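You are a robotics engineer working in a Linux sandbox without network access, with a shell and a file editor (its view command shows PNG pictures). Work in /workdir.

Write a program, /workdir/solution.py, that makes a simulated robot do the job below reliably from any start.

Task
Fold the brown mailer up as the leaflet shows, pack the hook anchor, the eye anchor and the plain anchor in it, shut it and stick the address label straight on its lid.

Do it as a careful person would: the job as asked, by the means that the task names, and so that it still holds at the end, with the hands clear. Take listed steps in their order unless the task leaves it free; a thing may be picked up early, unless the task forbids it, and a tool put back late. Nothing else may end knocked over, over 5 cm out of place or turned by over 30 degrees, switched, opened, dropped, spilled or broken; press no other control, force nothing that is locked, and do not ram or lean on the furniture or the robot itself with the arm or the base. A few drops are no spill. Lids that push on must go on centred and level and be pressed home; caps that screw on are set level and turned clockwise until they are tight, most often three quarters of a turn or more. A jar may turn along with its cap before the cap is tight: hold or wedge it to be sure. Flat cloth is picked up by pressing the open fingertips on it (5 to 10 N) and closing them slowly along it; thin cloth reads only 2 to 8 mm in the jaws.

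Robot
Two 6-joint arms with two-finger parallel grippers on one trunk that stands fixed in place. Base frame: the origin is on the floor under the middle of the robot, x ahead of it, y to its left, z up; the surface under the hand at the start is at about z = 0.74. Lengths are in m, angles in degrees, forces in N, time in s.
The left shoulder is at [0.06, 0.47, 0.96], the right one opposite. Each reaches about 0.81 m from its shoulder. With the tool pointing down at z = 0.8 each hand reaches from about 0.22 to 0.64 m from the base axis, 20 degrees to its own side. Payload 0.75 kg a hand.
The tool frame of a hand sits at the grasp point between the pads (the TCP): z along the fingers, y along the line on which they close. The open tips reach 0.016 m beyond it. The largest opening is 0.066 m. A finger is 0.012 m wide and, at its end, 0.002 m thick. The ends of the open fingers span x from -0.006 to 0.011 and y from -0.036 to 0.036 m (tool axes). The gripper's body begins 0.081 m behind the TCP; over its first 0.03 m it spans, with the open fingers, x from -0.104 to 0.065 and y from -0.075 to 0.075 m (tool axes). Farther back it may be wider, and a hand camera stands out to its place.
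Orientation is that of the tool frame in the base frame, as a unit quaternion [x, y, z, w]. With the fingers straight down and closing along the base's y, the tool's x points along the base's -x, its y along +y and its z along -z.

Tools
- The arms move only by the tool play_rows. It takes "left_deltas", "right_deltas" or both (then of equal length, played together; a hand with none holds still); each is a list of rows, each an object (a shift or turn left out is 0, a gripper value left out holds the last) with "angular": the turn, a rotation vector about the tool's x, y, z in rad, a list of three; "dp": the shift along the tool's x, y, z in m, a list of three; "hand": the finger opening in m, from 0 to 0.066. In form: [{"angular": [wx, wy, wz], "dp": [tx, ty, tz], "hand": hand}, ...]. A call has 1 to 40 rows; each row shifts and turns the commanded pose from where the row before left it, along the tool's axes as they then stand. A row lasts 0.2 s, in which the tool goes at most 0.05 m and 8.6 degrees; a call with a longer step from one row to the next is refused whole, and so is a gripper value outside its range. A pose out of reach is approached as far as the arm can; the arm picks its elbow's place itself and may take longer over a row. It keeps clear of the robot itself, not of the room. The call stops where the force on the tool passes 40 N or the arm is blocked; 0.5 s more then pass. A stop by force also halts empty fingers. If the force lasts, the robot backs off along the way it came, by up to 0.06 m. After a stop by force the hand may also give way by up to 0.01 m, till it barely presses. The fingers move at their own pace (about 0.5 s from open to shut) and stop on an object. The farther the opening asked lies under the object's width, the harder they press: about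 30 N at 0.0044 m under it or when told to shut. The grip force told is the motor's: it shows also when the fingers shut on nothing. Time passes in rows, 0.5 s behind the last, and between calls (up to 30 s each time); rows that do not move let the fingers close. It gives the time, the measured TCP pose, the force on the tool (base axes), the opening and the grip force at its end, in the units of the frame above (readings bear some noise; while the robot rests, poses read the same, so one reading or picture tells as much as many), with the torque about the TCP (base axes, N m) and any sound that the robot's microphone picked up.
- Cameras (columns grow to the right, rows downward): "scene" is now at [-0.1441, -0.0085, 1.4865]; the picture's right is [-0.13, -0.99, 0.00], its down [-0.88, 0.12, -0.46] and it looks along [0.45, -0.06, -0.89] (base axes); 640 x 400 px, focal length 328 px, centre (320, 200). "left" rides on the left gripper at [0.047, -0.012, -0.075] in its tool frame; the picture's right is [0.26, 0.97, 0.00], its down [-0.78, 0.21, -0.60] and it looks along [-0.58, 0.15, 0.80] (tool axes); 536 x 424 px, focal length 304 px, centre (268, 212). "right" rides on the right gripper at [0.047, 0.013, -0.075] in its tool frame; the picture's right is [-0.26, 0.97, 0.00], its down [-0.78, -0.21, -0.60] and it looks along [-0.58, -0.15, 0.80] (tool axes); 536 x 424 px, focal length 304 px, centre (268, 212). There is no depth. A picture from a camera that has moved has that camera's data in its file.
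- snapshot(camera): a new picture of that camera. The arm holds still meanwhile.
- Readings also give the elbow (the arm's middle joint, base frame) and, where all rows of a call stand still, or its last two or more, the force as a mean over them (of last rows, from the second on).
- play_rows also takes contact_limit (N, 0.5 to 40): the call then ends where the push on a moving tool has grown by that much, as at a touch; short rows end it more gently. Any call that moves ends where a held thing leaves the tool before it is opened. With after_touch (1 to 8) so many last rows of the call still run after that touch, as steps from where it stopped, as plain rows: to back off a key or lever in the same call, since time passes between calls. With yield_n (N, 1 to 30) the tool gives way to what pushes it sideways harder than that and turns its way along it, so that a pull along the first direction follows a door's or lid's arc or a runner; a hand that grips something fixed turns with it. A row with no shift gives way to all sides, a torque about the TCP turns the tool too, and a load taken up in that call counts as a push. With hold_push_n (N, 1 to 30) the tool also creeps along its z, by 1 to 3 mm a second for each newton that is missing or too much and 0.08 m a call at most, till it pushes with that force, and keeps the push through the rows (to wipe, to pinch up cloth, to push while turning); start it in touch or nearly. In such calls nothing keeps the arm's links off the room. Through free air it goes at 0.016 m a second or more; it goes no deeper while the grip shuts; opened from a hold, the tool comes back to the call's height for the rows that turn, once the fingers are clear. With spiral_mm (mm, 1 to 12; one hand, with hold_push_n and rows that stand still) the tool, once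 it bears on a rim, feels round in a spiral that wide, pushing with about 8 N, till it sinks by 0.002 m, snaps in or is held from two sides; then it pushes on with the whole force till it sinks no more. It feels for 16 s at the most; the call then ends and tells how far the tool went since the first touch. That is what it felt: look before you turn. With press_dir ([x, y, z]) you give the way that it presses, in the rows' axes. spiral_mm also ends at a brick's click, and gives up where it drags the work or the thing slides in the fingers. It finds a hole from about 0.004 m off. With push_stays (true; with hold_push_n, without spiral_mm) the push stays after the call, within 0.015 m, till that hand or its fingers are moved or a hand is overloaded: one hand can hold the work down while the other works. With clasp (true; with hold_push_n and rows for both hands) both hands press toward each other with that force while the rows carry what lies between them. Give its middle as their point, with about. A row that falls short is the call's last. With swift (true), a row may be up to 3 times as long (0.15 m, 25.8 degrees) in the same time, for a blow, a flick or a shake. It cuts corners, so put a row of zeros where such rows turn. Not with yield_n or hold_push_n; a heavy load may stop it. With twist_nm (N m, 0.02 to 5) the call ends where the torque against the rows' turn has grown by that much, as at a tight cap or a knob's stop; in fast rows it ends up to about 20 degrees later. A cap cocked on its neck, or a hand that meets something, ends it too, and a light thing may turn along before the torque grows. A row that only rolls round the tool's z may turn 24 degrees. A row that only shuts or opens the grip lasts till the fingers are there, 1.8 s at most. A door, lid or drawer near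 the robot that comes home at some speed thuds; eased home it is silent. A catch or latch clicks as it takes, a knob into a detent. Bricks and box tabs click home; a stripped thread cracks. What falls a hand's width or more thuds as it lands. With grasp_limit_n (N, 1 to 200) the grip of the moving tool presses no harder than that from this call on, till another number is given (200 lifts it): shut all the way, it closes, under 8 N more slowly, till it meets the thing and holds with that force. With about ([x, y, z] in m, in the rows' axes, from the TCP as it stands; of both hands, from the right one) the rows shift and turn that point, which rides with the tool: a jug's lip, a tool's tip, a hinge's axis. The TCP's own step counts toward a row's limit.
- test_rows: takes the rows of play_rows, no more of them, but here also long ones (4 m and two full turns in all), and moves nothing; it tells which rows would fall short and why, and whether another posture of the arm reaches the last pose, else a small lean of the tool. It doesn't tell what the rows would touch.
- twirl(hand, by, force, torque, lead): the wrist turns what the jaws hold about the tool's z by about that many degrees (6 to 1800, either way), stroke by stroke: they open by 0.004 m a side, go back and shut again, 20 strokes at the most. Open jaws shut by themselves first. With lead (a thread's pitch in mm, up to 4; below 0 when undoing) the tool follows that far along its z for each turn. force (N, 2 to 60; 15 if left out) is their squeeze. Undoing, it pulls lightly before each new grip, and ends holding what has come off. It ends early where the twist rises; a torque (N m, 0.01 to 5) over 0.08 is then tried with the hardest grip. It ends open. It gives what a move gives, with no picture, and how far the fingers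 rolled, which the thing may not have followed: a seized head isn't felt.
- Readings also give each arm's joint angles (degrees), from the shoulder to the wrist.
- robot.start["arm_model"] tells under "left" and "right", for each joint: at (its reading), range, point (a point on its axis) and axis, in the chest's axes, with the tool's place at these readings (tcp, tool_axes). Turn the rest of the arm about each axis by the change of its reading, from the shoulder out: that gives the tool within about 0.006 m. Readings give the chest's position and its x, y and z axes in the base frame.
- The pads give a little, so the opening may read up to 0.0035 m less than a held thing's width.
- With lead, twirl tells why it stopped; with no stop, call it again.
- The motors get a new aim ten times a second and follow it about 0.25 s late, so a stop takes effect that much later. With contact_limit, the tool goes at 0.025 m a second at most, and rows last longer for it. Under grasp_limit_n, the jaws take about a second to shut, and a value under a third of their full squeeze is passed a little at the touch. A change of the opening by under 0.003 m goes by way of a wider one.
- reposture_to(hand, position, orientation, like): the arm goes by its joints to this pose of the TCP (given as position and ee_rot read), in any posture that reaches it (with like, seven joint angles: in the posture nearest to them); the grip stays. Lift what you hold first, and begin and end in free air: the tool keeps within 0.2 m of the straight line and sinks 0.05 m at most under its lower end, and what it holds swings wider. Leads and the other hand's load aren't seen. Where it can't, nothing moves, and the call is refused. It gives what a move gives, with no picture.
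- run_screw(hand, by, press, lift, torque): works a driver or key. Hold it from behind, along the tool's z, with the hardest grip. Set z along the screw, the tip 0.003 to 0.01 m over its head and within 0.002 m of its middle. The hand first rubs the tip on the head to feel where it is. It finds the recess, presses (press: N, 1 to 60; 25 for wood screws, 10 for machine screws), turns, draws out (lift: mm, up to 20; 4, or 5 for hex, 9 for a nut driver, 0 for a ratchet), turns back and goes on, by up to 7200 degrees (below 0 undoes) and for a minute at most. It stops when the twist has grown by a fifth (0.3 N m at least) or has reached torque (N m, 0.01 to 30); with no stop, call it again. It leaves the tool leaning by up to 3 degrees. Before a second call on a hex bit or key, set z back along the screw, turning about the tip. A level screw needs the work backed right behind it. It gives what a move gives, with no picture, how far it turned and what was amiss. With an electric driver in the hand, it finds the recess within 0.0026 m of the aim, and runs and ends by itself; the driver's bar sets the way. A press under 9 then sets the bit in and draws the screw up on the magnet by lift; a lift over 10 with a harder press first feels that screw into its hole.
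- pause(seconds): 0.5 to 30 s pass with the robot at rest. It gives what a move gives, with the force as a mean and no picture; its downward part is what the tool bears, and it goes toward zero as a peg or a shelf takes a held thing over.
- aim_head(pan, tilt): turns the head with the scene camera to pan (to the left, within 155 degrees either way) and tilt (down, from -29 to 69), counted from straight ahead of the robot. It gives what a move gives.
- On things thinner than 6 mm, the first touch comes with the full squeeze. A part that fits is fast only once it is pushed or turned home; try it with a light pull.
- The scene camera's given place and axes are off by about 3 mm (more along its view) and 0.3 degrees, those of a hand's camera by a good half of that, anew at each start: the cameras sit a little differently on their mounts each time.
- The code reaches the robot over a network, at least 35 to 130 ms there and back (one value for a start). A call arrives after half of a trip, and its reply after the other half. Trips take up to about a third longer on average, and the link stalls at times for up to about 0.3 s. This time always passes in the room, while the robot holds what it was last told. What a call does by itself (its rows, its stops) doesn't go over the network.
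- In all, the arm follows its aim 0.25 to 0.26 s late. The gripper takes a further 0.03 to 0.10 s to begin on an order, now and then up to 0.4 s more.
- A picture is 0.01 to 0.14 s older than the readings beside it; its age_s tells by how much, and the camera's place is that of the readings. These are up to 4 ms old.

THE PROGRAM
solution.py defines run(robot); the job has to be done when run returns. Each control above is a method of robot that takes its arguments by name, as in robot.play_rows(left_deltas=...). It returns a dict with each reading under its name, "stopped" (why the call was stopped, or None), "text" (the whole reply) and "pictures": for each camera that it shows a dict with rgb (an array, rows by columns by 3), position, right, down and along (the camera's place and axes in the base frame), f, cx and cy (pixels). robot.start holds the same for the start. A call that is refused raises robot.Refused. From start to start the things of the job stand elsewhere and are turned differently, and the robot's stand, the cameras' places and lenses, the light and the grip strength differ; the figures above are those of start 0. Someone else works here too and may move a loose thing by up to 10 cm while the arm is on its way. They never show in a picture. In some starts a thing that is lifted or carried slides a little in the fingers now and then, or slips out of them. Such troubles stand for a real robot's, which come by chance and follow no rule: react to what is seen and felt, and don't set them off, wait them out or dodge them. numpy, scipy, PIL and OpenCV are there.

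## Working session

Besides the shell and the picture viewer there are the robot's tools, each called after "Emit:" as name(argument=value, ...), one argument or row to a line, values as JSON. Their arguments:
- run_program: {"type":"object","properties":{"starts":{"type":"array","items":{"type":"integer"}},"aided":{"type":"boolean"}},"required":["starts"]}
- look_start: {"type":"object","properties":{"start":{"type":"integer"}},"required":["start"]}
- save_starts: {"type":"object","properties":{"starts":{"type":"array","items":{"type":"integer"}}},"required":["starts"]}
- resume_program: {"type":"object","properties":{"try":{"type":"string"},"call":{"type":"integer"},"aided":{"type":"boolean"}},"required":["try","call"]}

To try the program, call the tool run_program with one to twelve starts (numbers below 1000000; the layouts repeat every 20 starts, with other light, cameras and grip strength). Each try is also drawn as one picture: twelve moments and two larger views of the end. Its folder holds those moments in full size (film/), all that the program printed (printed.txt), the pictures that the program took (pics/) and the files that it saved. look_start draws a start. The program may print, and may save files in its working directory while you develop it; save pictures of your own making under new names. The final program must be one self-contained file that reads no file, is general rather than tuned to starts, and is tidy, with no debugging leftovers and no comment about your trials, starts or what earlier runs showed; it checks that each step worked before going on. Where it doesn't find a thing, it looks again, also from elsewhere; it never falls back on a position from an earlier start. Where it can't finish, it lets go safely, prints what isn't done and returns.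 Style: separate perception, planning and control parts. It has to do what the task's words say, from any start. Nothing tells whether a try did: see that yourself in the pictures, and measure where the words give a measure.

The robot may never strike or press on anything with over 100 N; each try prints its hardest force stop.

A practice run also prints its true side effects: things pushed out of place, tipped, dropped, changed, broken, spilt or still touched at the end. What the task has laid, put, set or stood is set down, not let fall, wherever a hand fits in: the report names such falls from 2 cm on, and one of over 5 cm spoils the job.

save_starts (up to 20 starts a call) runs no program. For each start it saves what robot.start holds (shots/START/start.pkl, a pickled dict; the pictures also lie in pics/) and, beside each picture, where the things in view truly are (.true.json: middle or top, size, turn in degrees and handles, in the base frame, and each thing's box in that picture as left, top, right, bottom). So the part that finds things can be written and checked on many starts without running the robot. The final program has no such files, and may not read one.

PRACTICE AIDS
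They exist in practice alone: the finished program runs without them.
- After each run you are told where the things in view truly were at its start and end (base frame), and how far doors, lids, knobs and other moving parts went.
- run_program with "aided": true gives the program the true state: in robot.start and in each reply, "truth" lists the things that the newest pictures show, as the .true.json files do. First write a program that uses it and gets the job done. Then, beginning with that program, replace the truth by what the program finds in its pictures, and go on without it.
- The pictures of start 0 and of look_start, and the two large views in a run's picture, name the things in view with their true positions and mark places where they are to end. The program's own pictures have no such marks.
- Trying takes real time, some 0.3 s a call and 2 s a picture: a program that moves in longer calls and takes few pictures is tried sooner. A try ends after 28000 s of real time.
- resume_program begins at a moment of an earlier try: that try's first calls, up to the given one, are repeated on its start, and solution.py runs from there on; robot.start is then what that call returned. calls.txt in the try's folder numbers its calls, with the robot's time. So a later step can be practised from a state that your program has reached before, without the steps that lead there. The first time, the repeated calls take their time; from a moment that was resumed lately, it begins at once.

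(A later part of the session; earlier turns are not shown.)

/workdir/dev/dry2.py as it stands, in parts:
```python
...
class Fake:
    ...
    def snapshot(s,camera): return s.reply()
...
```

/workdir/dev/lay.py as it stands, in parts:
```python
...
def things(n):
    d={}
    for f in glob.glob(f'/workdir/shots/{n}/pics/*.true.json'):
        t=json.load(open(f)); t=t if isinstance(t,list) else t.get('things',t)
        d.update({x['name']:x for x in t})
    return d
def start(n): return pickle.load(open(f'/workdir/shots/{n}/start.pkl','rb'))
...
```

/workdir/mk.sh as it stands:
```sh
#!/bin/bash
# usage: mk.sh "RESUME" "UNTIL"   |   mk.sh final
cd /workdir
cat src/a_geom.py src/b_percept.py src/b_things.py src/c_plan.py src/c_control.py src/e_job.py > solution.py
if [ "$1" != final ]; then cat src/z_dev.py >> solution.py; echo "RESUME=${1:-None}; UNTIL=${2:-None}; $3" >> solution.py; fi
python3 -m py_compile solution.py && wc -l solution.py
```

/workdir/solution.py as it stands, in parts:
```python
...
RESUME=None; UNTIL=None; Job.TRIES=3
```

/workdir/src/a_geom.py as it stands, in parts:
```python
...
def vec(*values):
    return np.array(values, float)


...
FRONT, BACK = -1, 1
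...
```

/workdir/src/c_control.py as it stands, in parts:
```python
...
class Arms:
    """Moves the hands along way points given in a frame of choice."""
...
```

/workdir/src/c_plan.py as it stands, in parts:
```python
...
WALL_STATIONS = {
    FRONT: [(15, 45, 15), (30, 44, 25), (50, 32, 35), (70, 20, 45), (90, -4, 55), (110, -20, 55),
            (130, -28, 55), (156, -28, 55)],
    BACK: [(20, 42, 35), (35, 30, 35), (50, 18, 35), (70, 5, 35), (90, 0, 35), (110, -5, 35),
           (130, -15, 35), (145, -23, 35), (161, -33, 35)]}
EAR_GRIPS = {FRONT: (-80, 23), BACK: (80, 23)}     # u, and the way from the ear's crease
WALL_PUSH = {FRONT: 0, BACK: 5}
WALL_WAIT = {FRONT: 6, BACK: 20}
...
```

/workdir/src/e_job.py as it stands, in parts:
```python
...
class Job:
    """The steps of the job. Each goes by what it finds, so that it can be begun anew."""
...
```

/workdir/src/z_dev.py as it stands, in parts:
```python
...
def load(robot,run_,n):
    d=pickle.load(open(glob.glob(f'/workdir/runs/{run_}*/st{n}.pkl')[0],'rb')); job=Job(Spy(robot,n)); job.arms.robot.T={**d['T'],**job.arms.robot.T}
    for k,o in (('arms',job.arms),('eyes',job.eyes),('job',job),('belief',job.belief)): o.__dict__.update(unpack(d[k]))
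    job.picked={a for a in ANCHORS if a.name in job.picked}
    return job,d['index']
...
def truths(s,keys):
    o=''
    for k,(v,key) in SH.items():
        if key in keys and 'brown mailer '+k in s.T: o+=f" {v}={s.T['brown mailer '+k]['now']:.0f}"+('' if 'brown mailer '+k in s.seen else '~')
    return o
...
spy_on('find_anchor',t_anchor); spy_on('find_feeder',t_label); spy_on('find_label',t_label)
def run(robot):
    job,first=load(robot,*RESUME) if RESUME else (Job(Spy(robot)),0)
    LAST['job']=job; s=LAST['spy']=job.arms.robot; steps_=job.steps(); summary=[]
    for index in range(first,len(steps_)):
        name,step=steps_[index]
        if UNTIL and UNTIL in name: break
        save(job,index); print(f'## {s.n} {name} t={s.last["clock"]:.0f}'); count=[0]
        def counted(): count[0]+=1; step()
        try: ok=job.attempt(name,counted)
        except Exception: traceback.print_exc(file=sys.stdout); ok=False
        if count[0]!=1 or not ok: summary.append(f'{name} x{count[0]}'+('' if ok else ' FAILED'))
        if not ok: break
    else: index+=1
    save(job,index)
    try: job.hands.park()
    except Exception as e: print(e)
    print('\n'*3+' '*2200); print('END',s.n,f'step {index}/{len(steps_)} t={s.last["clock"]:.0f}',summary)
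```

```bash
cd /workdir; cat src/c_plan.py | tail -n +331; cat src/c_control.py
```

```text
                [Way(gap=0), *still(2), Way(force=-6 * Z), *[Way(*grip(a), speed=5) for a in angles]],
                [Way(gap=30, force=0 * Z), Way(), Way(backed(grip(58), 50), speed=15),
                 Way(vec(20, side * 200, 220), outward(side, 30, 0))])


def plan_flap(tilt):
    """Pinches the tuck flap and bends it, but no more than leaves it the spring that holds
    the lid shut."""
    def grip(angle):
        return folded('flap', lid_angles(tilt, 0, angle)) @ Pose(
            vec(FLAP_U + 24, -40, CARD / 2), tool(cos(25) * U - sin(25) * V, Z))

    start = grip(0)
    return Plan(RIGHT, 1, [Way(vec(40, -130, 240), start.R, OPEN), Way(backed(start, 42))],
                [Way(start.p, gap=40, speed=15)],
                [Way(gap=0), *still(2), Way(force=-7 * Z),
                 *[Way(*grip(a), speed=5) for a in steps(0, 108, 15)], *still(20)],
                [*[Way(*grip(a), speed=8) for a in (90, 75, 58)], Way(gap=30, force=0 * Z), Way(),
                 Way(backed(grip(58), 45), speed=15), Way(backed(grip(58), 45) - 150 * V)])


def plan_wing_squeeze(side, tilt):
    """Squeezes a bent wing flat against the lid, so that it springs back to just past square."""
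    def way(angle):
        places = fold(lid_angles(tilt, angle))
        point = places['lid'].inv(places['wing', side](vec(LID_U + 56, side * (WING_V + 34), -1)))
        gap = point[2] + np.interp(angle, (110, 150), (13, 2))
        hand = Pose(point - gap / 2 * Z, tool(cos(62) * U + sin(62) * side * V, -side * Z))
        return Way(*places['lid'] @ hand, gap, 5)

    start = way(55)
    return Plan(side, 1, [Way(vec(40, side * 180, 200), outward(side, 40, 0), OPEN),
                          Way(backed(start, 45), start.R)],
                [Way(backed(start, 15), gap=start.gap, speed=10)],
                [*map(way, (55, 65, 80, 95, 110, 130, 150, 165)), Way(gap=4), *still(15)],
                [*map(way, (150, 130, 110, 90)), Way(backed(way(90), 40), speed=15),
                 Way(vec(20, side * 210, 200), outward(side, 30, 0))])


def plan_shut(tilt):
    """Swings the lid down with one finger behind it and one bending the flap in, then
    presses it home."""
    def hand(pitch):
        return turn(V, -pitch) @ tool(lean(-V, 18), -U)

    def cage(lid, flap, pitch, gap):
        point = folded('flap', lid_angles(lid, 0, flap))(vec(FLAP_U + 30, -10, 0))
        return Way(point - hand(pitch)[:, 1] * (gap / 2 + 1), hand(pitch), gap, 5)

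    def press(lid, pitch, gap):
        point = folded('lid', lid_angles(lid))(vec(FLAP_U - 32, -10, 0))
        return Way(point + hand(pitch)[:, 1] * (gap / 2 + 1), hand(pitch), gap, 4)

    swing = ((tilt, 60, -4, 48), (5, 72, -4, 48), (15, 86, -4, 46), (25, 99, -4, 42), (35, 106, 0, 36),
             (50, 108, 10, 37), (60, 108, 18, 38), (66, 107, 22, 38), (71, 104, 24, 39))
    swing = [swing[0], *[station for station in swing[1:] if station[0] > tilt + 3]]
    start, end = cage(*swing[0]), press(90, 0, 60)
    return Plan(RIGHT, 1, [Way(vec(50, -150, 225), hand(0), 48)],
                [start._replace(p=backed(start, 20), speed=25)],
                [*[cage(*station) for station in swing], press(72, 5, 45), press(76, 0, 60),
                 press(82, 0, 60), end, Way(force=-10 * Z), Way()],
                [LET_UP, Way(end.p + 15 * Z, speed=4), Way(end.p + 50 * Z), Way(vec(-20, -190, 150))])


LID_TOP = 59.5
LABEL_SPOT = planar(0, -20)
LABEL_DIP, LABEL_AHEAD = 37, 27     # how a peeled label hangs, and its middle from the fingertips
SHOWN = vec(-14, -20, 125)          # where the fingertips hold it to be looked at


def dipping(angle):
    """A hand that points along x and down, and closes from above and below."""
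    return tool(sin(angle) * Z - cos(angle) * U, -Z)


def plan_peel():
    """Pinches the label's free end, in the label's frame, and peels it up off the feeder."""
    return Plan(LEFT, -1, [Way(vec(-44, 0, 90), dipping(33), OPEN), Way(vec(-48, 0, 30))],
                [Way(vec(-43, 0, 16), gap=30, speed=10), Way(vec(-42, 0, 0), speed=8)],
                [Way(vec(-28, 0, 0), speed=5), Way(gap=0), *still(2)],
                [Way(vec(x, 0, z), speed=5) for x, z in ((-30, 12), (-36, 28), (-46, 48), (-60, 70))])


def plan_show():
    """The left hand holds the label over the lid, and the right hand's camera looks at it."""
    return (Plan(LEFT, -1, [Way(SHOWN + vec(0, 170, 15), dipping(32)), Way(SHOWN)]),
            Plan(RIGHT, 1, [Way(vec(35, -55, 175), outward(RIGHT, 12, 0), OPEN)]))


def plan_lay(held):
    """Lays the label on the lid far end first; `held` is how it lies off in the fingers."""
    site = LABEL_SPOT @ held.inv
    R = site.R @ dipping(32)
    path = [site(vec(u, 0, z)) for u, z in ((-14, 110), (-14, 99), (-20, 88), (-24, 77), (-26, 67))]
    end = path[-1] - 4 * R[:, 1]
    return Plan(LEFT, -1, [Way(path[0] + 12 * Z, R)], [Way(path[0], speed=6)],
                [Way(p, speed=3) for p in path[1:]],
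                [Way(end, gap=8), Way(), Way(end - 15 * site.R[:, 0], speed=3),
                 Way(end - 28 * site.R[:, 0] + 8 * Z, speed=3), Way(vec(-45, 60, 140)), Way(vec(-30, 200, 160))])


def dab(u, force):
    return [LET_UP, Way(LABEL_SPOT(vec(u, 0, LID_TOP + 6)), speed=10),
            Way(LABEL_SPOT(vec(u, 0, LID_TOP)), speed=4), Way(force=-force * Z), Way()]


def lifted(u):
    return [LET_UP, Way(LABEL_SPOT(vec(u, 0, LID_TOP + 7)), speed=7)]


def plan_tack():
    """Presses the laid part of the label on, and holds it while the other hand lets go."""
    R = outward(RIGHT, 38, 0, -15)
    return Plan(RIGHT, 1, [Way(LABEL_SPOT(vec(35, -50, 120)), R, 0)],
                [Way(LABEL_SPOT(vec(25, 0, 75)), speed=15)],
                dab(25, 8) + lifted(25) + dab(2, 10), lifted(2) + [Way(LABEL_SPOT(vec(10, -20, 100)))])


def plan_smooth():
    """Presses the label on all over, from its far end."""
    work = []
    for gap in (10, 38):
        for u in steps(44, -35, 10):
            work += [Way(gap=gap), *dab(u, 11), *lifted(u)]
    return Plan(RIGHT, 1, [Way(LABEL_SPOT(vec(35, 0, 100)), astride(RIGHT, 0), 10)],
                [Way(LABEL_SPOT(vec(35, 0, 70)), speed=15)], work, [Way(vec(-20, -190, 150))])


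# ======================================================================================
# Planning: where on the table the mailer is worked on
# ======================================================================================

MOUNTING_PLATE = Block(on_table(0, 0), vec(180, 700), 90)       # the robot's own
JOINT_MARGIN = vec(3, 4, 18, 7, 6, 7)


def stations(plan):
    """The fingertips' poses, gaps and forces along a plan."""
    last, result = Way(gap=0, force=0 * Z), []
    for way in (*plan.hover, *plan.near, *plan.work, *plan.leave):
        last = Way(*(old if new is None else new for old, new in zip(last, way)))
        if way.p is not None or way.R is not None or way.force is not None:
            result.append((Pose(last.p, last.R), last.gap, last.force))
    return result


def poses_of(plan, frame=WORLD):
    return [frame @ pose for pose, _, _ in stations(plan)]


def reachable(side, wrist, poses, margin=JOINT_MARGIN):
    q = postures(side, poses[0]).get(wrist)
    return allowed(q, margin) and follow(side, q, poses, margin) is not None


def within_reach(plan, frame):
    """Whether the arm can follow a plan, and is never told to push into its own stand."""
    if not reachable(plan.side, plan.wrist, poses_of(plan, frame)):
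        return False
    for pose, gap, force in stations(plan):
        q = postures(plan.side, frame @ pose)[plan.wrist]
        command = forward(plan.side, q + give(plan.side, q, frame.R @ force))
        if MOUNTING_PLATE.distance(command(hand_points(gap))).min() < 5:
            return False
    return True


def swept(plans):
    """Points that the hands pass through."""
    return np.vstack([pose(hand_points(gap)) for plan in plans for pose, gap, _ in stations(plan)])


def card_points(angles):
    places = fold(angles)
    return np.vstack([places[name](np.linspace(a, b, 2 + int(np.linalg.norm(b - a) / 15)))
                      for name in NAMES for a, b, _ in MARKS[name]])


def clearance(points, obstacles):
    return min(obstacle.distance(points).min() for obstacle in obstacles)


def choose_site(here, wish, angles, plans, obstacles, tolerance):
    """A place near the wished one with room and reach for the plans; None if here will do."""
    card, hands = card_points(angles), swept(plans)
    hands = hands[(hands[:, 2] < 105) & (np.linalg.norm(hands[:, :2], axis=1) > 110)]
    hands = np.vstack([np.unique(np.round(hands / 3) * 3, axis=0), 0 * Z])

    def detour(site):
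        return np.sum(np.r_[(site.p - wish.p)[:2] / (30, 45), wrap(site.yaw - wish.yaw) / 10] ** 2)

    def crowding(site):
        room = min(clearance(site(card), obstacles),
                   clearance(site(hands), [*obstacles, MOUNTING_PLATE]))
        return (max(16 - room, 0) / 4) ** 2

    def fits(site):
        return all(within_reach(plan, site) for plan in plans)

    best, least = None, crowding(here) + detour(here) / 2 - tolerance if fits(here) else 30
    sites = [on_table(wish.p[0] + x, wish.p[1] + y, wish.yaw + yaw) for x in range(-48, 49, 12)
             for y in range(-72, 73, 12) for yaw in range(-20, 21, 5)]
    for site in sorted(sites, key=detour):
        if detour(site) >= least:
            break
        cost = detour(site) + crowding(site)
        if cost < least and fits(site):
            best, least = site, cost
    return best


def choose_route(start, goal, angles, obstacles):
    """Poses by which the mailer slides to the goal: straight, or by a place to turn at."""
    card = card_points(angles)
    middle = planar(*(card.min(0) + card.max(0))[:2] * 0.3)

    def route(*via):
        poses = [pose @ middle for pose in (start, *via, goal)]
        return [pose @ middle.inv for pose in in_steps(poses, 25, 6)]

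    def room(poses):
        return min(clearance(pose(card), obstacles) for pose in poses)

    enough = min(room([start, goal]) - 2, 8)
    if room(route()) >= enough:
        return route()
    pivots = [goal.p + vec(x, y, 0) for x in range(-30, 61, 30) for y in range(-90, 61, 30)]
    routes = [route(Pose(p, start.R), Pose(p, goal.R)) for p in pivots]
    return max(routes, key=lambda poses: min(room(poses), enough) - 0.1 * len(poses))


def choose_presses(route, obstacles):
    """Where the hands press the flat blank to drag it, and how much of a route they can go."""
    spots = [vec(u, side * v, CARD) for side in HAND for u, v in (
        (0, 135), (0, 190), (-82, 120), (82, 120), (-85, 40), (85, 40), (170, 40), (175, 110))]
    upright, hand = tool(Z, V), hand_points(0)

    def fine(side, p):
        return (275 < p[0] < 520 and clearance(Pose(p, upright)(hand), obstacles) > 0
                and allowed(postures(side, Pose(p, upright)).get(1), JOINT_MARGIN))

    tracks = [np.array([pose(spot) for pose in route]) for spot in spots]
    fines = {side: np.array([[fine(side, p) for p in track] for track in tracks]) for side in HAND}
    options = []
    for a, b in product(range(len(spots)), repeat=2):
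        good = fines[LEFT][a] & fines[RIGHT][b] & ((tracks[a] - tracks[b])[:, 1] > 185)
        count, span = np.cumprod(good).sum(), np.linalg.norm(spots[a] - spots[b])
        if span > 230:
            options.append((count, -abs(span - 280), a, b))
    count, _, a, b = max(options)
    R = route[0].R.T @ upright
    return {LEFT: Pose(spots[a], R), RIGHT: Pose(spots[b], R)}, route[:count]


def choose_packing(anchor, place, height, mailer, angles):
    """The plans to pick an anchor from its place and to lay it in the mailer, or None."""
    card = mailer(card_points(angles))
    card = card[card[:, 2] > TABLE + 30]
    inward = np.sign(place.R[:, 1] @ (shoulder(RIGHT) - place.p)) * V
    options = []
    for tilt, closing, turned in product((0, 12, 24), (V, -V), (-U, U)):
        R = tool(lean(inward, tilt), closing)
        pick = plan_pick(R, height)
        put = plan_put(anchor, turned, np.sign(V @ tool(Z, turned) @ R.T @ U))
        hand, entry = place(swept([pick])), poses_of(put, mailer)[0]
        room = min(cdist(hand, card).min(), MOUNTING_PLATE.distance(hand).min() + 15)
        spin = np.degrees(np.linalg.norm(rotvec((place.R @ R).T @ entry.R)))
        if reachable(RIGHT, 1, poses_of(pick, place) + poses_of(put, mailer)):
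            options.append((max(35 - room, 0) + tilt / 3 + spin / 30, len(options), (pick, put)))
    return min(options)[2] if options else None


# ======================================================================================
# Control
# ======================================================================================

class Failed(Exception):
    """A step of the job could not be done."""


JOINT_LAG = vec(0.40, 0.60, 0.58, 0.25, 0.2, 0.4)       # degrees lost to friction
JOINT_LEAD = vec(0, -0.8, -0.45, 0, 0, 0)               # degrees that make up for the usual sag


class Arm:
    """What is known of one arm; makes the rows that bring it to true poses."""

    def __init__(self, side, reading):
        self.side, self.name = side, HAND[side]
        self.offsets = np.zeros(6)      # true joint angles less the read ones
        self.bias = JOINT_LEAD          # commanded joint angles less the read ones, at rest
        self.update(reading)
        self.gap = min(self.width, OPEN)
        self.resync()
        self.unsure = False             # whether its command is only guessed

    def update(self, reading):
        name = self.name
        self.read = Pose(1000 * vec(*reading[name + '_position']),
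                         Rotation.from_quat(reading[name + '_ee_rot']).as_matrix())
        self.width = 1000 * reading[name + '_width']
        self.felt = vec(*reading[name + '_ft_force'])
        q = np.delete(reading[name + '_joint angles'], 2)
        J = jacobian(self.side, q) * np.pi / 180
        self.q = q + np.linalg.pinv(J) @ (self.read(TIP) - forward(self.side, q).p)

    def aim(self, q):
        """The command under which the joints come to rest at these readings."""
        return forward(self.side, q + self.bias) @ Pose(-TIP, np.eye(3))

    def resync(self):
        """After a stop, the arm has sagged from the pose that it took as its command."""
        self.command = self.aim(self.q)
        self.goal, self.q_goal = self.pose, self.q
        self.slack, self.force, self.unsure = np.zeros(6), np.zeros(3), True

    def is_off(self, shift, spin):
        """Whether the hand rests more than so many mm or degrees from its goal."""
        error = self.goal.inv @ self.pose
        return np.linalg.norm(error.p) > shift or np.degrees(np.linalg.norm(rotvec(error.R))) > spin

    def calibrate(self, offsets):
        self.offsets = offsets
        self.goal = forward(self.side, self.q_goal + offsets)

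    @property
    def pose(self):
        return forward(self.side, self.q + self.offsets)

    def row_to(self, goal, gap, force):
        q = inverse(self.side, goal, self.q_goal)
        if not allowed(q):
            raise Failed(f'a pose is out of the {self.name} arm\'s reach')
        q = q - self.offsets
        self.slack = np.clip(self.slack + (q - self.q_goal) / 0.08, -1, 1)
        if force.any() and np.allclose(q, self.q_goal):
            self.slack *= 0.3
        command = self.aim(q + JOINT_LAG * self.slack + give(self.side, q, force))
        step = self.command.inv @ command
        shift, spin = at_most(step.p, 49), at_most(rotvec(step.R), np.radians(8.5))
        self.command = self.command @ Pose(shift, from_rotvec(spin))
        self.goal, self.q_goal, self.gap, self.force = goal, q, gap, force
        return {'dp': (shift / 1000).tolist(), 'angular': spin.tolist(), 'hand': float(np.clip(gap / 1000, 0, 0.066))}

    def learn(self):
        """Leads the joints by what they still lack, and takes up their friction that way."""
        if not self.force.any():
            lack = self.q_goal - self.q
            self.bias = np.clip(self.bias + 0.7 * np.clip(lack, -2, 2), -4, 4)
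            self.slack = np.where(np.abs(lack) > 0.2 * JOINT_LAG, np.sign(lack), self.slack)


class Arms:
    """Moves the hands along way points given in a frame of choice."""

    SPEED, TURN_RATE, FORCE_RATE, MOST_ROWS = 35.0, 6.5, 6.0, 40
    LEAST_GAP_CHANGE = 3.2

    def __init__(self, robot):
        self.robot = robot
        self.arm = {side: Arm(side, robot.start) for side in HAND}
        self.frame = WORLD
        self.clicks = 0

    def at(self, side):
        """Where the fingertips are, by the readings."""
        return self.frame.inv @ self.arm[side].pose

    def goal(self, side):
        return self.frame.inv @ self.arm[side].goal

    def take(self, reply):
        for arm in self.arm.values():
            arm.update(reply)
        self.clicks += reply['text'].count('click')
        return reply

    def wait(self, seconds):
        self.take(self.robot.pause(seconds=seconds))

    def spelled_out(self, side, ways, count):
        """`count` way points with nothing left out, in the base frame."""
        arm, frame = self.arm[side], self.frame
        path = [Way(*arm.goal, arm.gap, None, arm.force)]
        for way in (list(ways) + [Way()] * count)[:count]:
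            last = path[-1]
            path.append(Way(last.p if way.p is None else frame(way.p),
                            last.R if way.R is None else frame.R @ way.R,
                            last.gap if way.gap is None else way.gap, way.speed or self.SPEED,
                            last.force if way.force is None else frame.R @ way.force))
        return path[1:]

    def rows(self, legs):
        """The rows that bring each hand to its next way point, all in the same time."""
        starts, count = {}, 1
        for side, way in legs.items():
            arm = self.arm[side]
            spin = rotvec(arm.goal.R.T @ way.R)
            starts[side] = arm.goal, spin, arm.gap, arm.force
            count = max(count, np.linalg.norm(way.p - arm.goal.p) / way.speed,
                        np.degrees(np.linalg.norm(spin)) / self.TURN_RATE,
                        np.linalg.norm(way.force - arm.force) / self.FORCE_RATE)
        rows = []
        for share in steps(0, 1, 1 / (count - 1e-6)):
            rows.append({})
            for side, (pose, spin, gap, force) in starts.items():
                way = legs[side]
                goal = Pose(pose.p + share * (way.p - pose.p), pose.R @ from_rotvec(share * spin))
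                jumps = max(abs(way.gap - gap) // self.LEAST_GAP_CHANGE, 1)
                rows[-1][side] = self.arm[side].row_to(
                    goal, gap + round(share * jumps) / jumps * (way.gap - gap),
                    force + share * (way.force - force))
        return rows

    def send(self, legs, **options):
        """Plays the legs. Gives None, or why they were stopped and in which leg."""
        before = {side: copy(arm) for side, arm in self.arm.items()}
        try:
            rows = [(index, row) for index, leg in enumerate(legs) for row in self.rows(leg)]
        except Failed:
            self.arm = before
            raise
        for first in range(0, len(rows), self.MOST_ROWS):
            batch = rows[first:first + self.MOST_ROWS]
            deltas = {HAND[side] + '_deltas': [row[side] for _, row in batch] for side in legs[0]}
            reply = self.take(self.robot.play_rows(**deltas, **options))
            if reply['stopped']:
                number = re.search(r'row (\d+)', reply['stopped'])
                index, row = batch[min(int(number[1]) if number else 1, len(batch)) - 1]
                for side, arm in self.arm.items():
                    arm.resync()
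                    arm.gap = 1000 * row[side]['hand'] if side in row else arm.gap
                return reply['stopped'], index
        return None

    def home_in(self, ways):
        """Makes up for rows that the robot has cut short, with hands that are in free air."""
        off = {side: way for side, way in ways.items() if self.arm[side].is_off(12, 4)}
        for side in off:
            self.arm[side].resync()
        if off and self.send([{side: way._replace(speed=12) for side, way in off.items()}]):
            return False
        for side in ways:
            self.arm[side].learn()
        return not any(self.arm[side].is_off(12, 4) for side in ways)

    def play(self, paths, learn=False, carrying=False, **options):
        """Plays way points for one or both hands together. Tells whether all were played.

        Card that slides out from between the fingers stops a call; that is played on."""
        count = max(map(len, paths.values()))
        pressing = [side for side, arm in self.arm.items() if arm.force.any()]
        full = {side: self.spelled_out(side, paths.get(side, ()), count)
                for side in {*paths, *pressing}}
        sides, first = list(paths), 0
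        for _ in range(8):
            stop = self.send([{side: full[side][i] for side in sides} for i in range(first, count)],
                             **options)
            if stop is None:
                return not learn or self.home_in({side: full[side][-1] for side in paths})
            if carrying or 'left the tool' not in stop[0]:
                break
            sides, first = list(full), first + stop[1]
        return False

    def move(self, side, *ways, **options):
        return self.play({side: ways}, **options)

    def reposture(self, side, q):
        """Goes by the joints to these true joint angles."""
        arm = self.arm[side]
        tcp = forward(side, q - arm.offsets) @ Pose(-TIP, np.eye(3))
        self.take(self.robot.reposture_to(
            hand=arm.name, position=(tcp.p / 1000).tolist(),
            orientation=Rotation.from_matrix(tcp.R).as_quat().tolist(),
            like=np.insert(q - arm.offsets, 2, 0).tolist()))
        arm.bias = JOINT_LEAD
        arm.resync()
        arm.command, arm.unsure = tcp, False

    def turn_over(self, side, q):
        """Goes to these joint angles at once, or in two swings if one would be too wide."""
        try:
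            self.reposture(side, q)
        except self.robot.Refused:
            halfway = (self.arm[side].q + q) / 2
            halfway[4] = np.copysign(max(abs(halfway[4]), 15), halfway[4])
            self.reposture(side, halfway)
            self.reposture(side, q)

    def can_go(self, side, *poses, wrist=None):
        """Whether a hand can go straight through poses, ending with this bend of the wrist."""
        arm = self.arm[side]
        q = follow(side, arm.q_goal + arm.offsets, [arm.goal] + [self.frame @ pose for pose in poses])
        return q is not None and wrist in (None, np.sign(q[4]))
```

```bash
cd /workdir; cat src/a_geom.py
```

```text
"""Folds a roll-end mailer, packs three anchors in it, shuts it and labels it.

Lengths are in mm and angles in degrees. The mailer's frame has its origin on the table
under the middle of the base, u (x) toward the lid, v (y) to the left and z up.
"""
import re
from collections import namedtuple
from copy import copy
from functools import partial
from itertools import product

import cv2
import numpy as np
from scipy import ndimage
from scipy.optimize import minimize
from scipy.spatial.distance import cdist
from scipy.spatial.transform import Rotation

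# ======================================================================================
# Geometry
# ======================================================================================

U, V, Z = np.eye(3)
LEFT, RIGHT, SCENE = 1, -1, 0
HAND = {LEFT: 'left', RIGHT: 'right'}
TABLE = 740.0


def vec(*values):
    return np.array(values, float)


def unit(v):
    return np.asarray(v, float) / np.linalg.norm(v)


def at_most(v, length):
    return v * min(1, length / max(np.linalg.norm(v), 1e-9))


def sin(angle):
    return np.sin(np.radians(angle))


def cos(angle):
    return np.cos(np.radians(angle))


def atan2(y, x):
    return np.degrees(np.arctan2(y, x))


def wrap(angle):
    return (angle + 180) % 360 - 180


def steps(start, end, most):
    """Evenly spaced values after start, up to and with end, at most `most` apart."""
    return np.linspace(start, end, max(1, int(np.ceil(abs(end - start) / most))) + 1)[1:]


def turn(axis, angle):
    """Rotation matrix about a unit axis."""
    cross = np.array([[0, -axis[2], axis[1]], [axis[2], 0, -axis[0]], [-axis[1], axis[0], 0]])
    return np.eye(3) + sin(angle) * cross + (1 - cos(angle)) * cross @ cross


def rotvec(matrix):
    return Rotation.from_matrix(matrix).as_rotvec()


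def from_rotvec(vector):
    return Rotation.from_rotvec(vector).as_matrix()


class Pose(namedtuple('Pose', 'p R')):
    """A place and an orientation; also the map from that frame to its parent's."""

    def __matmul__(self, other):
        return Pose(self.p + self.R @ other.p, self.R @ other.R)

    def __call__(self, points):
        return np.asarray(points, float) @ self.R.T + self.p

    @property
    def inv(self):
        return Pose(-self.R.T @ self.p, self.R.T)

    @property
    def yaw(self):
        return atan2(self.R[1, 0], self.R[0, 0])


WORLD = Pose(np.zeros(3), np.eye(3))


def planar(x, y, yaw=0, z=0):
    return Pose(vec(x, y, z), turn(Z, yaw))


def on_table(x, y, yaw=0, height=0):
    return planar(x, y, yaw, TABLE + height)


def hinged(point, axis, angle):
    """The motion that turns by angle about a line."""
    R = turn(axis, angle)
    return Pose(point - R @ point, R)


def between(a, b, share):
    return Pose(a.p + share * (b.p - a.p), a.R @ from_rotvec(share * rotvec(a.R.T @ b.R)))


def in_steps(poses, shift, spin):
    """Poses along a path, at most so many mm and degrees apart."""
    result = list(poses[:1])
    for a, b in zip(poses, poses[1:]):
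        count = max(np.linalg.norm(b.p - a.p) / shift,
                    np.degrees(np.linalg.norm(rotvec(a.R.T @ b.R))) / spin, 1e-6)
        result += [between(a, b, share) for share in steps(0, 1, 1 / count)]
    return result


class Block(namedtuple('Block', 'pose half top')):
    """An upright box on the table: the pose of its middle, its half sides and its height."""

    def distance(self, points):
        aside = (np.abs(self.pose.inv(points)[..., :2]) - self.half).max(-1)
        return np.maximum(aside, points[..., 2] - TABLE - self.top)


def tool(back, closing):
    """Hand orientation from the direction fingertip-to-wrist and the line of closing.

    The hand's camera lies on the side back x closing, its bulky housing opposite."""
    z = -unit(back)
    y = unit(closing - z * (closing @ z))
    return np.column_stack([np.cross(y, z), y, z])


def lean(toward, angle):
    """The vertical, leant by angle toward a level direction."""
    return cos(angle) * Z + sin(angle) * np.asarray(toward, float)


# ======================================================================================
# The arms' kinematics
# ======================================================================================

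TIP = vec(3.6, 0, 16)                   # the shut fingertips, from the TCP in tool axes
UPPER_ARM, FOREARM, WRIST_TO_TCP = vec(59.55, 0, 300), 300.0, 200.0
JOINT_LOW, JOINT_HIGH = vec(-175, -104, 14, -175, -105, -175), vec(175, 70, 178, 175, 126, 175)
JOINT_STIFFNESS = vec(48, 265, 240, 10.4, 37, 10.4)     # N m per radian


def shoulder(side):
    return vec(60, 470 * side, 960)


def chain(side, q):
    """Fingertip pose, and each joint's place and axis, at joint angles q."""
    p, R, joints = shoulder(side), np.eye(3), []
    links = (0 * Z, UPPER_ARM, FOREARM * Z, 0 * Z, 0 * Z, WRIST_TO_TCP * Z + TIP)
    for axis, angle, link in zip((-side * Z, V, V, -side * Z, V, -side * Z), q, links):
        joints.append((p, R @ axis))
        R = R @ turn(axis, angle)
        p = p + R @ link
    return Pose(p, R), joints


def forward(side, q):
    return chain(side, q)[0]


def jacobian(side, q):
    """Fingertip shift per radian of each joint."""
    tip, joints = chain(side, q)
    return np.column_stack([np.cross(axis, tip.p - p) for p, axis in joints])


def give(side, q, force):
    """How far the soft joints yield when the fingertips exert a force."""
    return np.degrees(jacobian(side, q).T @ force / 1000 / JOINT_STIFFNESS)


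def postures(side, pose):
    """Joint angles for a fingertip pose, by the sign of the wrist's bend; none if too far."""
    wrist = pose(-TIP - WRIST_TO_TCP * Z) - shoulder(side)
    upper, kink = np.linalg.norm(UPPER_ARM), atan2(UPPER_ARM[0], UPPER_ARM[2])
    bend = (wrist @ wrist - upper ** 2 - FOREARM ** 2) / (2 * upper * FOREARM)
    if abs(bend) > 1:
        return {}
    bend = np.degrees(np.arccos(bend))
    yaw = atan2(wrist[1], wrist[0])
    lift = (atan2(np.hypot(*wrist[:2]), wrist[2]) - kink
            - atan2(FOREARM * sin(bend), upper + FOREARM * cos(bend)))
    M = (turn(Z, yaw) @ turn(V, lift + bend + kink)).T @ pose.R
    q = vec(-side * yaw, lift, bend + kink, -side * atan2(M[1, 2], M[0, 2]),
            np.degrees(np.arccos(np.clip(M[2, 2], -1, 1))), -side * atan2(M[2, 1], -M[2, 0]))
    return {1: q, -1: wrap(q + vec(0, 0, 0, 180, -2 * q[4], 180))}


def allowed(q, margin=0):
    return q is not None and (q > JOINT_LOW + margin).all() and (q < JOINT_HIGH - margin).all()


def inverse(side, pose, near):
    """Joint angles for a fingertip pose, in the posture next to `near`; None if too far."""
    options = [near + wrap(q - near) for q in postures(side, pose).values()]
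    return min(options, key=lambda q: np.abs(q - near).sum(), default=None)


def follow(side, q, poses, margin=0):
    """The joint angles after going straight through the poses; None if the arm can't."""
    for pose in in_steps(poses, 30, 8):
        last, q = q, inverse(side, pose, q)
        if not allowed(q, margin) or np.abs(q - last).max() > 35:
            return None
    return q


def hand_points(gap):
    """Points all over a hand, from its fingertips."""
    slices = [(-5 - 0.36 * s, 5 + 0.36 * s, gap / 2 + 2 + 0.46 * s, s) for s in range(0, 61, 12)]
    slices += [(-34, 25, 75, 92), (-34, 25, 75, 122), (-106, -30, 35, 100), (-106, -30, 35, 150),
               (25, 60, 25, 80), (-34, 30, 45, 170)]
    return np.array([(x, y, -s) for low, high, half, s in slices
                     for x in np.linspace(low, high, 3) for y in np.linspace(-half, half, 5)])


# ======================================================================================
# The mailer
# ======================================================================================

CARD = 3.0
WALL_U, EAR_V, SIDE_V, WING_V = 56.5, 95.0, 98.3, 87.0     # creases of the flat blank
TOP_V, INNER_V, INNER_END = 156.5, 163.2, 218.5
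LID_U, FLAP_U, FLAP_END = 114.6, 223.7, 275.5
FRONT, BACK = -1, 1
WALLS = {FRONT: 'front', BACK: 'back'}

Panel = namedtuple('Panel', 'parent point axis outline')


def build_panels():
    """Every panel's parent, crease and outline (u, v) in the flat blank, parents first."""
    panels = {}

    def add(name, parent, point, outward, outline):
        panels[name] = Panel(parent, vec(*point, CARD / 2), np.cross(outward, Z),
                             np.array(outline, float))

    def mirrored(half):
        return half + [(u, -v) for u, v in reversed(half)]

    add('base', None, (0, 0), U, mirrored([(-WALL_U, SIDE_V), (WALL_U, SIDE_V)]))
    add('front', 'base', (-WALL_U, 0), -U, mirrored(
        [(-104, 0.1), (-107, 7.5), (-LID_U, 10.5), (-LID_U, EAR_V), (-WALL_U, EAR_V)]))
    add('back', 'base', (WALL_U, 0), U, mirrored([(WALL_U, EAR_V), (LID_U, EAR_V)]))
    add('lid', 'back', (LID_U, 0), U, mirrored([(LID_U, WING_V), (FLAP_U, WING_V)]))
    add('flap', 'lid', (FLAP_U, 0), U, mirrored(
        [(FLAP_U, 82), (253.5, 82), (262, 80.3), (269, 75.5), (273.8, 68.5), (FLAP_END, 60)]))
    ear = [(59, EAR_V), (59, 144), (63, 148), (96.5, 148), (110.5, 123), (112.5, EAR_V)]
    wing = [(118, WING_V), (121, 100), (128, 111), (140, 123), (152, 131), (163, 135.5),
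            (200, 135.5), (216, WING_V)]
    for side in (LEFT, RIGHT):
        def strip(v0, half0, v1, half1):
            return [(-half0, side * v0), (-half1, side * v1), (half1, side * v1),
                    (half0, side * v0)]

        for end, wall in WALLS.items():
            add(('ear', end, side), wall, (0, side * EAR_V), side * V,
                [(end * u, side * v) for u, v in ear])
        add(('wing', side), 'lid', (0, side * WING_V), side * V, [(u, side * v) for u, v in wing])
        add(('outer', side), 'base', (0, side * SIDE_V), side * V,
            strip(SIDE_V, 57.5, TOP_V, 57.5))
        add(('top', side), ('outer', side), (0, side * TOP_V), side * V,
            strip(TOP_V, 57.5, INNER_V, 54))
        add(('inner', side), ('top', side), (0, side * INNER_V), side * V,
            strip(INNER_V, 54, INNER_END, 52))
    return panels


PANELS = build_panels()
NAMES = list(PANELS)


def lineage(name):
    """A panel and those by which it hangs on the base."""
    return [] if name is None else [name] + lineage(PANELS[name].parent)


def children(name):
    return [other for other in NAMES if PANELS[other].parent == name]


def fold(angles):
    """For each panel, the motion from the flat blank to where these angles put it."""
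    places = {}
    for name, panel in PANELS.items():
        places[name] = (places.get(panel.parent, WORLD)
                        @ hinged(panel.point, panel.axis, angles.get(name, 0)))
    return places


def folded(name, angles):
    return fold(angles)[name]
```

```bash
cd /workdir; cat dev/lay.py; cat pr.sh; ls runs | tail -5; python3 - <<'E'
import sys; sys.path.insert(0,'dev')
from lay import *
for n in range(20):
    t=things(n); m=t['brown mailer']; print(n,[round(1000*x) for x in m['centre'][:2]],m['yaw'])
E
```

```text
exec(open('/workdir/dev/pv.py').read())
def things(n):
    d={}
    for f in glob.glob(f'/workdir/shots/{n}/pics/*.true.json'):
        t=json.load(open(f)); t=t if isinstance(t,list) else t.get('things',t)
        d.update({x['name']:x for x in t})
    return d
def start(n): return pickle.load(open(f'/workdir/shots/{n}/start.pkl','rb'))
def apose(t):
    d=vec(cos(t['yaw']),sin(t['yaw']),0); return Pose(1000*vec(*t['centre'])+(33-500*t['size'][0])*d,turn(Z,t['yaw']))
def lpose(t): return Pose(1000*vec(*t['centre']),turn(Z,t['yaw']+90))
def obstacles(n):
    T=things(n); e=T['eye anchor']; tr=on_table(1000*e['centre'][0],1000*e['centre'][1],e['yaw'])@planar(-4,-1); L=lpose(T['address label'])
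    return [Block(tr,vec(87,110),16),Block(tr,vec(62,85),36),Block(L@planar(31,0),vec(71,60),77)]
#!/bin/bash
# pr.sh run [grep pattern]
for d in /workdir/runs/$1*; do echo "=== $d"; grep -v '^ *$' $d/printed.txt | grep -E "${2:-.}" | cut -c1-${3:-200}; done
062_start19
062_start3
062_start4
062_start5
062_start7
0 [329, 23] -116.0
1 [250, -57] -83.0
2 [304, -33] -114.0
3 [285, -124] -71.0
4 [264, -36] -83.0
5 [300, -77] -81.0
6 [348, 49] -81.0
7 [323, -1] -104.0
8 [357, 3] -96.0
9 [341, 50] -73.0
10 [461, -1] 125.0
11 [325, 35] -82.0
12 [310, 18] -84.0
13 [346, -23] -105.0
14 [303, -48] -66.0
15 [320, -47] -75.0
16 [335, 20] -83.0
17 [291, -71] -81.0
18 [323, -7] -89.0
19 [255, -74] -95.0
```

```bash
cd /workdir; python3 - <<'E'
s=open('src/z_dev.py').read()
s=s.replace("def run(robot):\n    job,first=","""LAYOUT={0:(329,23),1:(250,-57),2:(304,-33),3:(285,-124),4:(264,-36),5:(300,-77),6:(348,49),7:(323,-1),8:(357,3),9:(341,50),10:(461,-1),11:(325,35),12:(310,18),13:(346,-23),14:(303,-48),15:(320,-47),16:(335,20),17:(291,-71),18:(323,-7),19:(255,-74)}
VARIANTS={}
def variant(v):
    print('variant',v)
    if v=='B': WALL_PUSH[BACK]=12
    if v in 'CD': EAR_GRIPS[BACK]=(90,17)
    if v=='D': WALL_PUSH[BACK]=10
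    if v=='E': EAR_GRIPS[BACK]=(90,23); WALL_PUSH[BACK]=8; WALL_STATIONS[BACK][-1]=(168,-36,35)
    if v=='F': WALL_WAIT[BACK]=30; WALL_WAIT[FRONT]=15
def peek(s,what):
    if 'truth' not in s.start: return
    s.snapshot(camera='scene'); print(f'{s.n}   peek {what}'+truths(s,['front','back','lid',('ear',1,-1),('ear',-1,-1)]))
_wait=Arms.wait
def wait(self,seconds):
    if sys._getframe(1).f_code.co_name=='raise_wall': peek(self.robot,'swing')
    _wait(self,seconds)
Arms.wait=wait
_lock=Job.lock_side
def lock_side(self,side,roll):
    peek(self.arms.robot,'before roll'); _lock(self,side,roll); print('   clicks',self.arms.clicks)
Job.lock_side=lock_side
def run(robot):
    if VARIANTS and not RESUME:
        c=1000*vec(*next(t for t in robot.start['truth'] if t['name']=='brown mailer')['centre'][:2])
        variant(VARIANTS.get(min(LAYOUT,key=lambda n:np.linalg.norm(c-LAYOUT[n])),'A'))
    job,first=""")
open('src/z_dev.py','w').write(s)
E
./mk.sh None None "Job.TRIES=2; VARIANTS=dict(zip([0,2,3,4,5,7,8,9,13,16,18,19],'ABCDEFBCDEAF'))"; python3 - <<'E'
import pickle
for n in [0,2,3,4,5,7,8,9,13,16,18,19]:
    d=pickle.load(open(f'/workdir/shots/{n}/start.pkl','rb')); print(n,'truth' in d, end='; ')
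import glob,json
for n in [0,2,3,4,5,7,8,9,13,16,18,19]:
    print(n,any('brown mailer"' in open(f).read() for f in glob.glob(f'/workdir/shots/{n}/pics/*.true.json')),end='; ')
E
```

```text
2504 solution.py
0 False; 2 False; 3 False; 4 False; 5 False; 7 False; 8 False; 9 False; 13 False; 16 False; 18 False; 19 False; 0 True; 2 True; 3 True; 4 True; 5 True; 7 True; 8 True; 9 True; 13 True; 16 True; 18 True; 19 True; 
```

Emit:
run_program(
  starts=[0,2,3,4,5,7,8,9,13,16,18,19],
  aided=true,
)

```text
start 0: the program ran to its end; ended at 955 s after 332 calls; force stops 1, the hardest at 47 N; side effects: sample tray was pushed out of place; picture: runs/063_start0/film.png
truly, at the start (base frame, m): brown mailer middle [0.329, 0.023, 0.741], turned -116.0 degrees; hook anchor middle [0.398, -0.319, 0.755], turned -89.0 degrees; brown mailer inside top [0.332, 0.021, 0.743], turned -116.0 degrees; eye anchor middle [0.463, -0.319, 0.755], turned -90.0 degrees; plain anchor middle [0.529, -0.3, 0.756], turned -90.0 degrees; address label middle [0.513, 0.257, 0.815], turned -82.0 degrees; brown mailer front wall middle [0.252, 0.06, 0.741], turned to 0.0 degrees (shut 90.0, open 0.0); brown mailer left front ear middle [0.306, 0.167, 0.741], turned to -0.0 degrees (shut 90.0, open 0.0); brown mailer left outer wall middle [0.385, 0.137, 0.741], turned to -0.0 degrees (shut 90.0, open 0.0); brown mailer back wall middle [0.406, -0.015, 0.741], turned to -0.0 degrees (shut 90.0, open 0.0); brown mailer right outer wall middle [0.273, -0.092, 0.741], turned to -0.0 degrees (shut 90.0, open 0.0); brown mailer left wall top middle [0.399, 0.166, 0.741], turned to 0.0 degrees (shut 90.0, open 0.0); brown mailer right wall top middle [0.258, -0.121, 0.741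], turned to 0.0 degrees (shut 90.0, open 0.0); orange sample tray middle [0.462, -0.315, 0.748], turned -90.0 degrees; brown mailer left back ear middle [0.457, 0.093, 0.741], turned to 0.0 degrees (shut 90.0, open 0.0); brown mailer right back ear middle [0.352, -0.122, 0.741], turned to 0.0 degrees (shut 90.0, open 0.0)
truly, at the end (base frame, m): brown mailer middle [0.391, -0.035, 0.741], turned -85.0 degrees; hook anchor middle [0.427, -0.043, 0.753], turned -78.0 degrees; brown mailer inside top [0.395, -0.034, 0.743], turned -85.0 degrees; plain anchor middle [0.526, -0.312, 0.749], turned -91.0 degrees; address label middle [0.513, 0.257, 0.815], turned -82.0 degrees; brown mailer right lid wing middle [0.465, -0.137, 0.855], turned to 0.1 degrees (shut 90.0, open 0.0); teal t-shirt middle [0.577, 0.519, 0.777]; blue shorts middle [0.582, -0.509, 0.772]; brown mailer right wall top middle [0.399, -0.13, 0.8], turned to 87.6 degrees (shut 90.0, open 0.0); label feeder middle [0.556, 0.263, 0.777], turned -82.0 degrees; brown mailer right front ear middle [0.367, -0.132, 0.77], turned to 89.5 degrees (shut 90.0, open 0.0); brown mailer right inner wall middle [0.399, -0.126, 0.771], turned to 91.6 degrees (shut 90.0, open 0.0); brown mailer left lid wing middle [0.446, 0.079, 0.855], turned to -0.1 degrees (shut 90.0, open 0.0); brown mailer tuck flap middle [0.462, -0.028, 0.934], turned to 0.0 degrees (shut 90.0, open 0.0); brown mailer left wall top middle [0.382, 0.06, 0.799], turned to 91.2 degrees (shut 90.0, open 0.0); brown mailer lid middle [0.456, -0.029, 0.854], turned to -0.8 degrees (shut 90.0, open 0.0)
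truly, parts that move: brown mailer front wall turns from 90 (shut) to 0 (open) degrees: 0 at the start, 0 to 147.5 on the way, 88.1 at the end; brown mailer left front ear turns from 90 (shut) to 0 (open) degrees: -0 at the start, -30.2 to 147.3 on the way, 89.5 at the end; brown mailer left outer wall turns from 90 (shut) to 0 (open) degrees: -0 at the start, -2.4 to 90.4 on the way, 89.5 at the end; brown mailer back wall turns from 90 (shut) to 0 (open) degrees: -0 at the start, -0.1 to 90.1 on the way, 86.1 at the end; brown mailer right outer wall turns from 90 (shut) to 0 (open) degrees: -0 at the start, -0.2 to 90.4 on the way, 89.5 at the end; brown mailer left wall top turns from 90 (shut) to 0 (open) degrees: 0 at the start, -0.1 to 91.4 on the way, 91.2 at the end; brown mailer right wall top turns from 90 (shut) to 0 (open) degrees: 0 at the start, 0 to 90 on the way, 87.6 at the end; brown mailer left back ear turns from 90 (shut) to 0 (open) degrees: 0 at the start, -22.9 to 152.2 on the way, 89.5 at the end
0.7,-0.9) at(383,-27,1) Lt86/91 Li94/88
326   near pack:2173 r(-4,-2,29) e(-3.8,-2.4,-1.5) F(0,-1,2) w13.0
327   work pack:2173 r(4,0,10) e(3.9,0.4,0.0) F(-1,1,2) w13.0
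Trying to pack the eye anchor: the mailer does not look as expected.



                                                                                                                                                                                                                                                                                                                                                                                                                                                                                                                                                                                                                                                                                                                                                                                                                                                                                                                                                                                                                                                                                                                                                                                                                                                                                                                                                                                                                                                                                                                                                                                                                                                                                                                                                                                                                                                                                                                                                                                                                                                                                                                                                                                                                                                                                        
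END 332 step 9/17 t=955 ['pack the eye anchor x2 FAILED']

start 2: the program ran to its end; ended at 1379 s after 428 calls; force stops 0; side effects: parcel label is still touched; picture: runs/063_start2/film.png
truly, at the start (base frame, m): brown mailer middle [0.304, -0.033, 0.741], turned -114.0 degrees; hook anchor middle [0.342, -0.365, 0.755], turned -84.0 degrees; brown mailer inside top [0.308, -0.035, 0.743], turned -114.0 degrees; eye anchor middle [0.407, -0.358, 0.755], turned -84.0 degrees; plain anchor middle [0.47, -0.332, 0.756], turned -84.0 degrees; address label middle [0.463, 0.268, 0.815], turned -92.0 degrees; orange sample tray middle [0.406, -0.355, 0.748], turned -84.0 degrees; brown mailer right lid wing middle [0.417, -0.201, 0.741], turned to 0.0 degrees (shut 90.0, open 0.0); brown mailer right back ear middle [0.333, -0.177, 0.741], turned to 0.0 degrees (shut 90.0, open 0.0); brown mailer right inner wall middle [0.227, -0.209, 0.741], turned to 0.0 degrees (shut 90.0, open 0.0); brown mailer right wall top middle [0.24, -0.18, 0.741], turned to 0.0 degrees (shut 90.0, open 0.0); brown mailer right outer wall middle [0.253, -0.15, 0.741], turned to -0.0 degrees (shut 90.0, open 0.0); brown mailer front wall middle [0.226, 0.001, 0.741], turned to 0.0 degrees (shut 90.0, open 0.0); brown mailer left front ear middle [0.275, 0.11, 0.741], turned to -0.0 degrees (shut 90.0, open 0.0); brown mailer left outer wall middle [0.355, 0.084, 0.741], turned to -0.0 degrees (shut 90.0, open 0.0); brown mailer lid middle [0.459, -0.101, 0.741], turned to -0.0 degrees (shut 90.0, open 0.0)
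truly, at the end (base frame, m): brown mailer middle [0.399, -0.023, 0.741], turned -91.0 degrees; eye anchor middle [0.384, -0.036, 0.754], turned -73.0 degrees; address label middle [0.42, 0.271, 0.868], turned -92.0 degrees; label feeder middle [0.506, 0.267, 0.777], turned -92.0 degrees; brown mailer left wall top middle [0.401, 0.072, 0.8], turned to 82.0 degrees (shut 90.0, open 0.0); teal t-shirt middle [0.527, 0.469, 0.777]; orange sample tray middle [0.402, -0.356, 0.748], turned -83.0 degrees; brown mailer tuck flap middle [0.341, -0.021, 0.858], turned to 49.4 degrees (shut 90.0, open 0.0); brown mailer lid middle [0.41, -0.023, 0.832], turned to 52.6 degrees (shut 90.0, open 0.0); brown mailer front wall middle [0.34, -0.021, 0.77], turned to 85.4 degrees (shut 90.0, open 0.0); blue shorts middle [0.532, -0.559, 0.772]; brown mailer right wall top middle [0.397, -0.118, 0.8], turned to 84.5 degrees (shut 90.0, open 0.0); sample mailer leaflet middle [0.756, 0.037, 0.873], turned -95.0 degrees
truly, parts that move: brown mailer right lid wing turns from 90 (shut) to 0 (open) degrees: 0 at the start, 0 to 172 on the way, 98.1 at the end; brown mailer right back ear turns from 90 (shut) to 0 (open) degrees: 0 at the start, -12.1 to 149 on the way, 89.5 at the end; brown mailer right inner wall turns from 90 (shut) to 0 (open) degrees: 0 at the start, 0 to 110.6 on the way, 94.8 at the end; brown mailer right wall top turns from 90 (shut) to 0 (open) degrees: 0 at the start, 0 to 84.8 on the way, 84.5 at the end; brown mailer right outer wall turns from 90 (shut) to 0 (open) degrees: -0 at the start, -0.2 to 90.4 on the way, 89.5 at the end; brown mailer front wall turns from 90 (shut) to 0 (open) degrees: 0 at the start, 0 to 145.6 on the way, 85.4 at the end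; brown mailer left front ear turns from 90 (shut) to 0 (open) degrees: -0 at the start, -25.7 to 150.5 on the way, 89.5 at the end; brown mailer left outer wall turns from 90 (shut) to 0 (open) degrees: -0 at the start, -0.4 to 90.4 on the way, 89.6 at the end
e 
424 right NO 0.22/48 err(-4.1,-0.9,1.1,-1.6) at(399,-23,-1) F90/85 Lid90/53 T90/49
424 right NO 0.23/48 err(-4.1,-0.9,1.1,-1.6) at(399,-23,-1) F90/85 Lid90/53 T90/49
Trying to stick the label on: the mailer does not look as expected.



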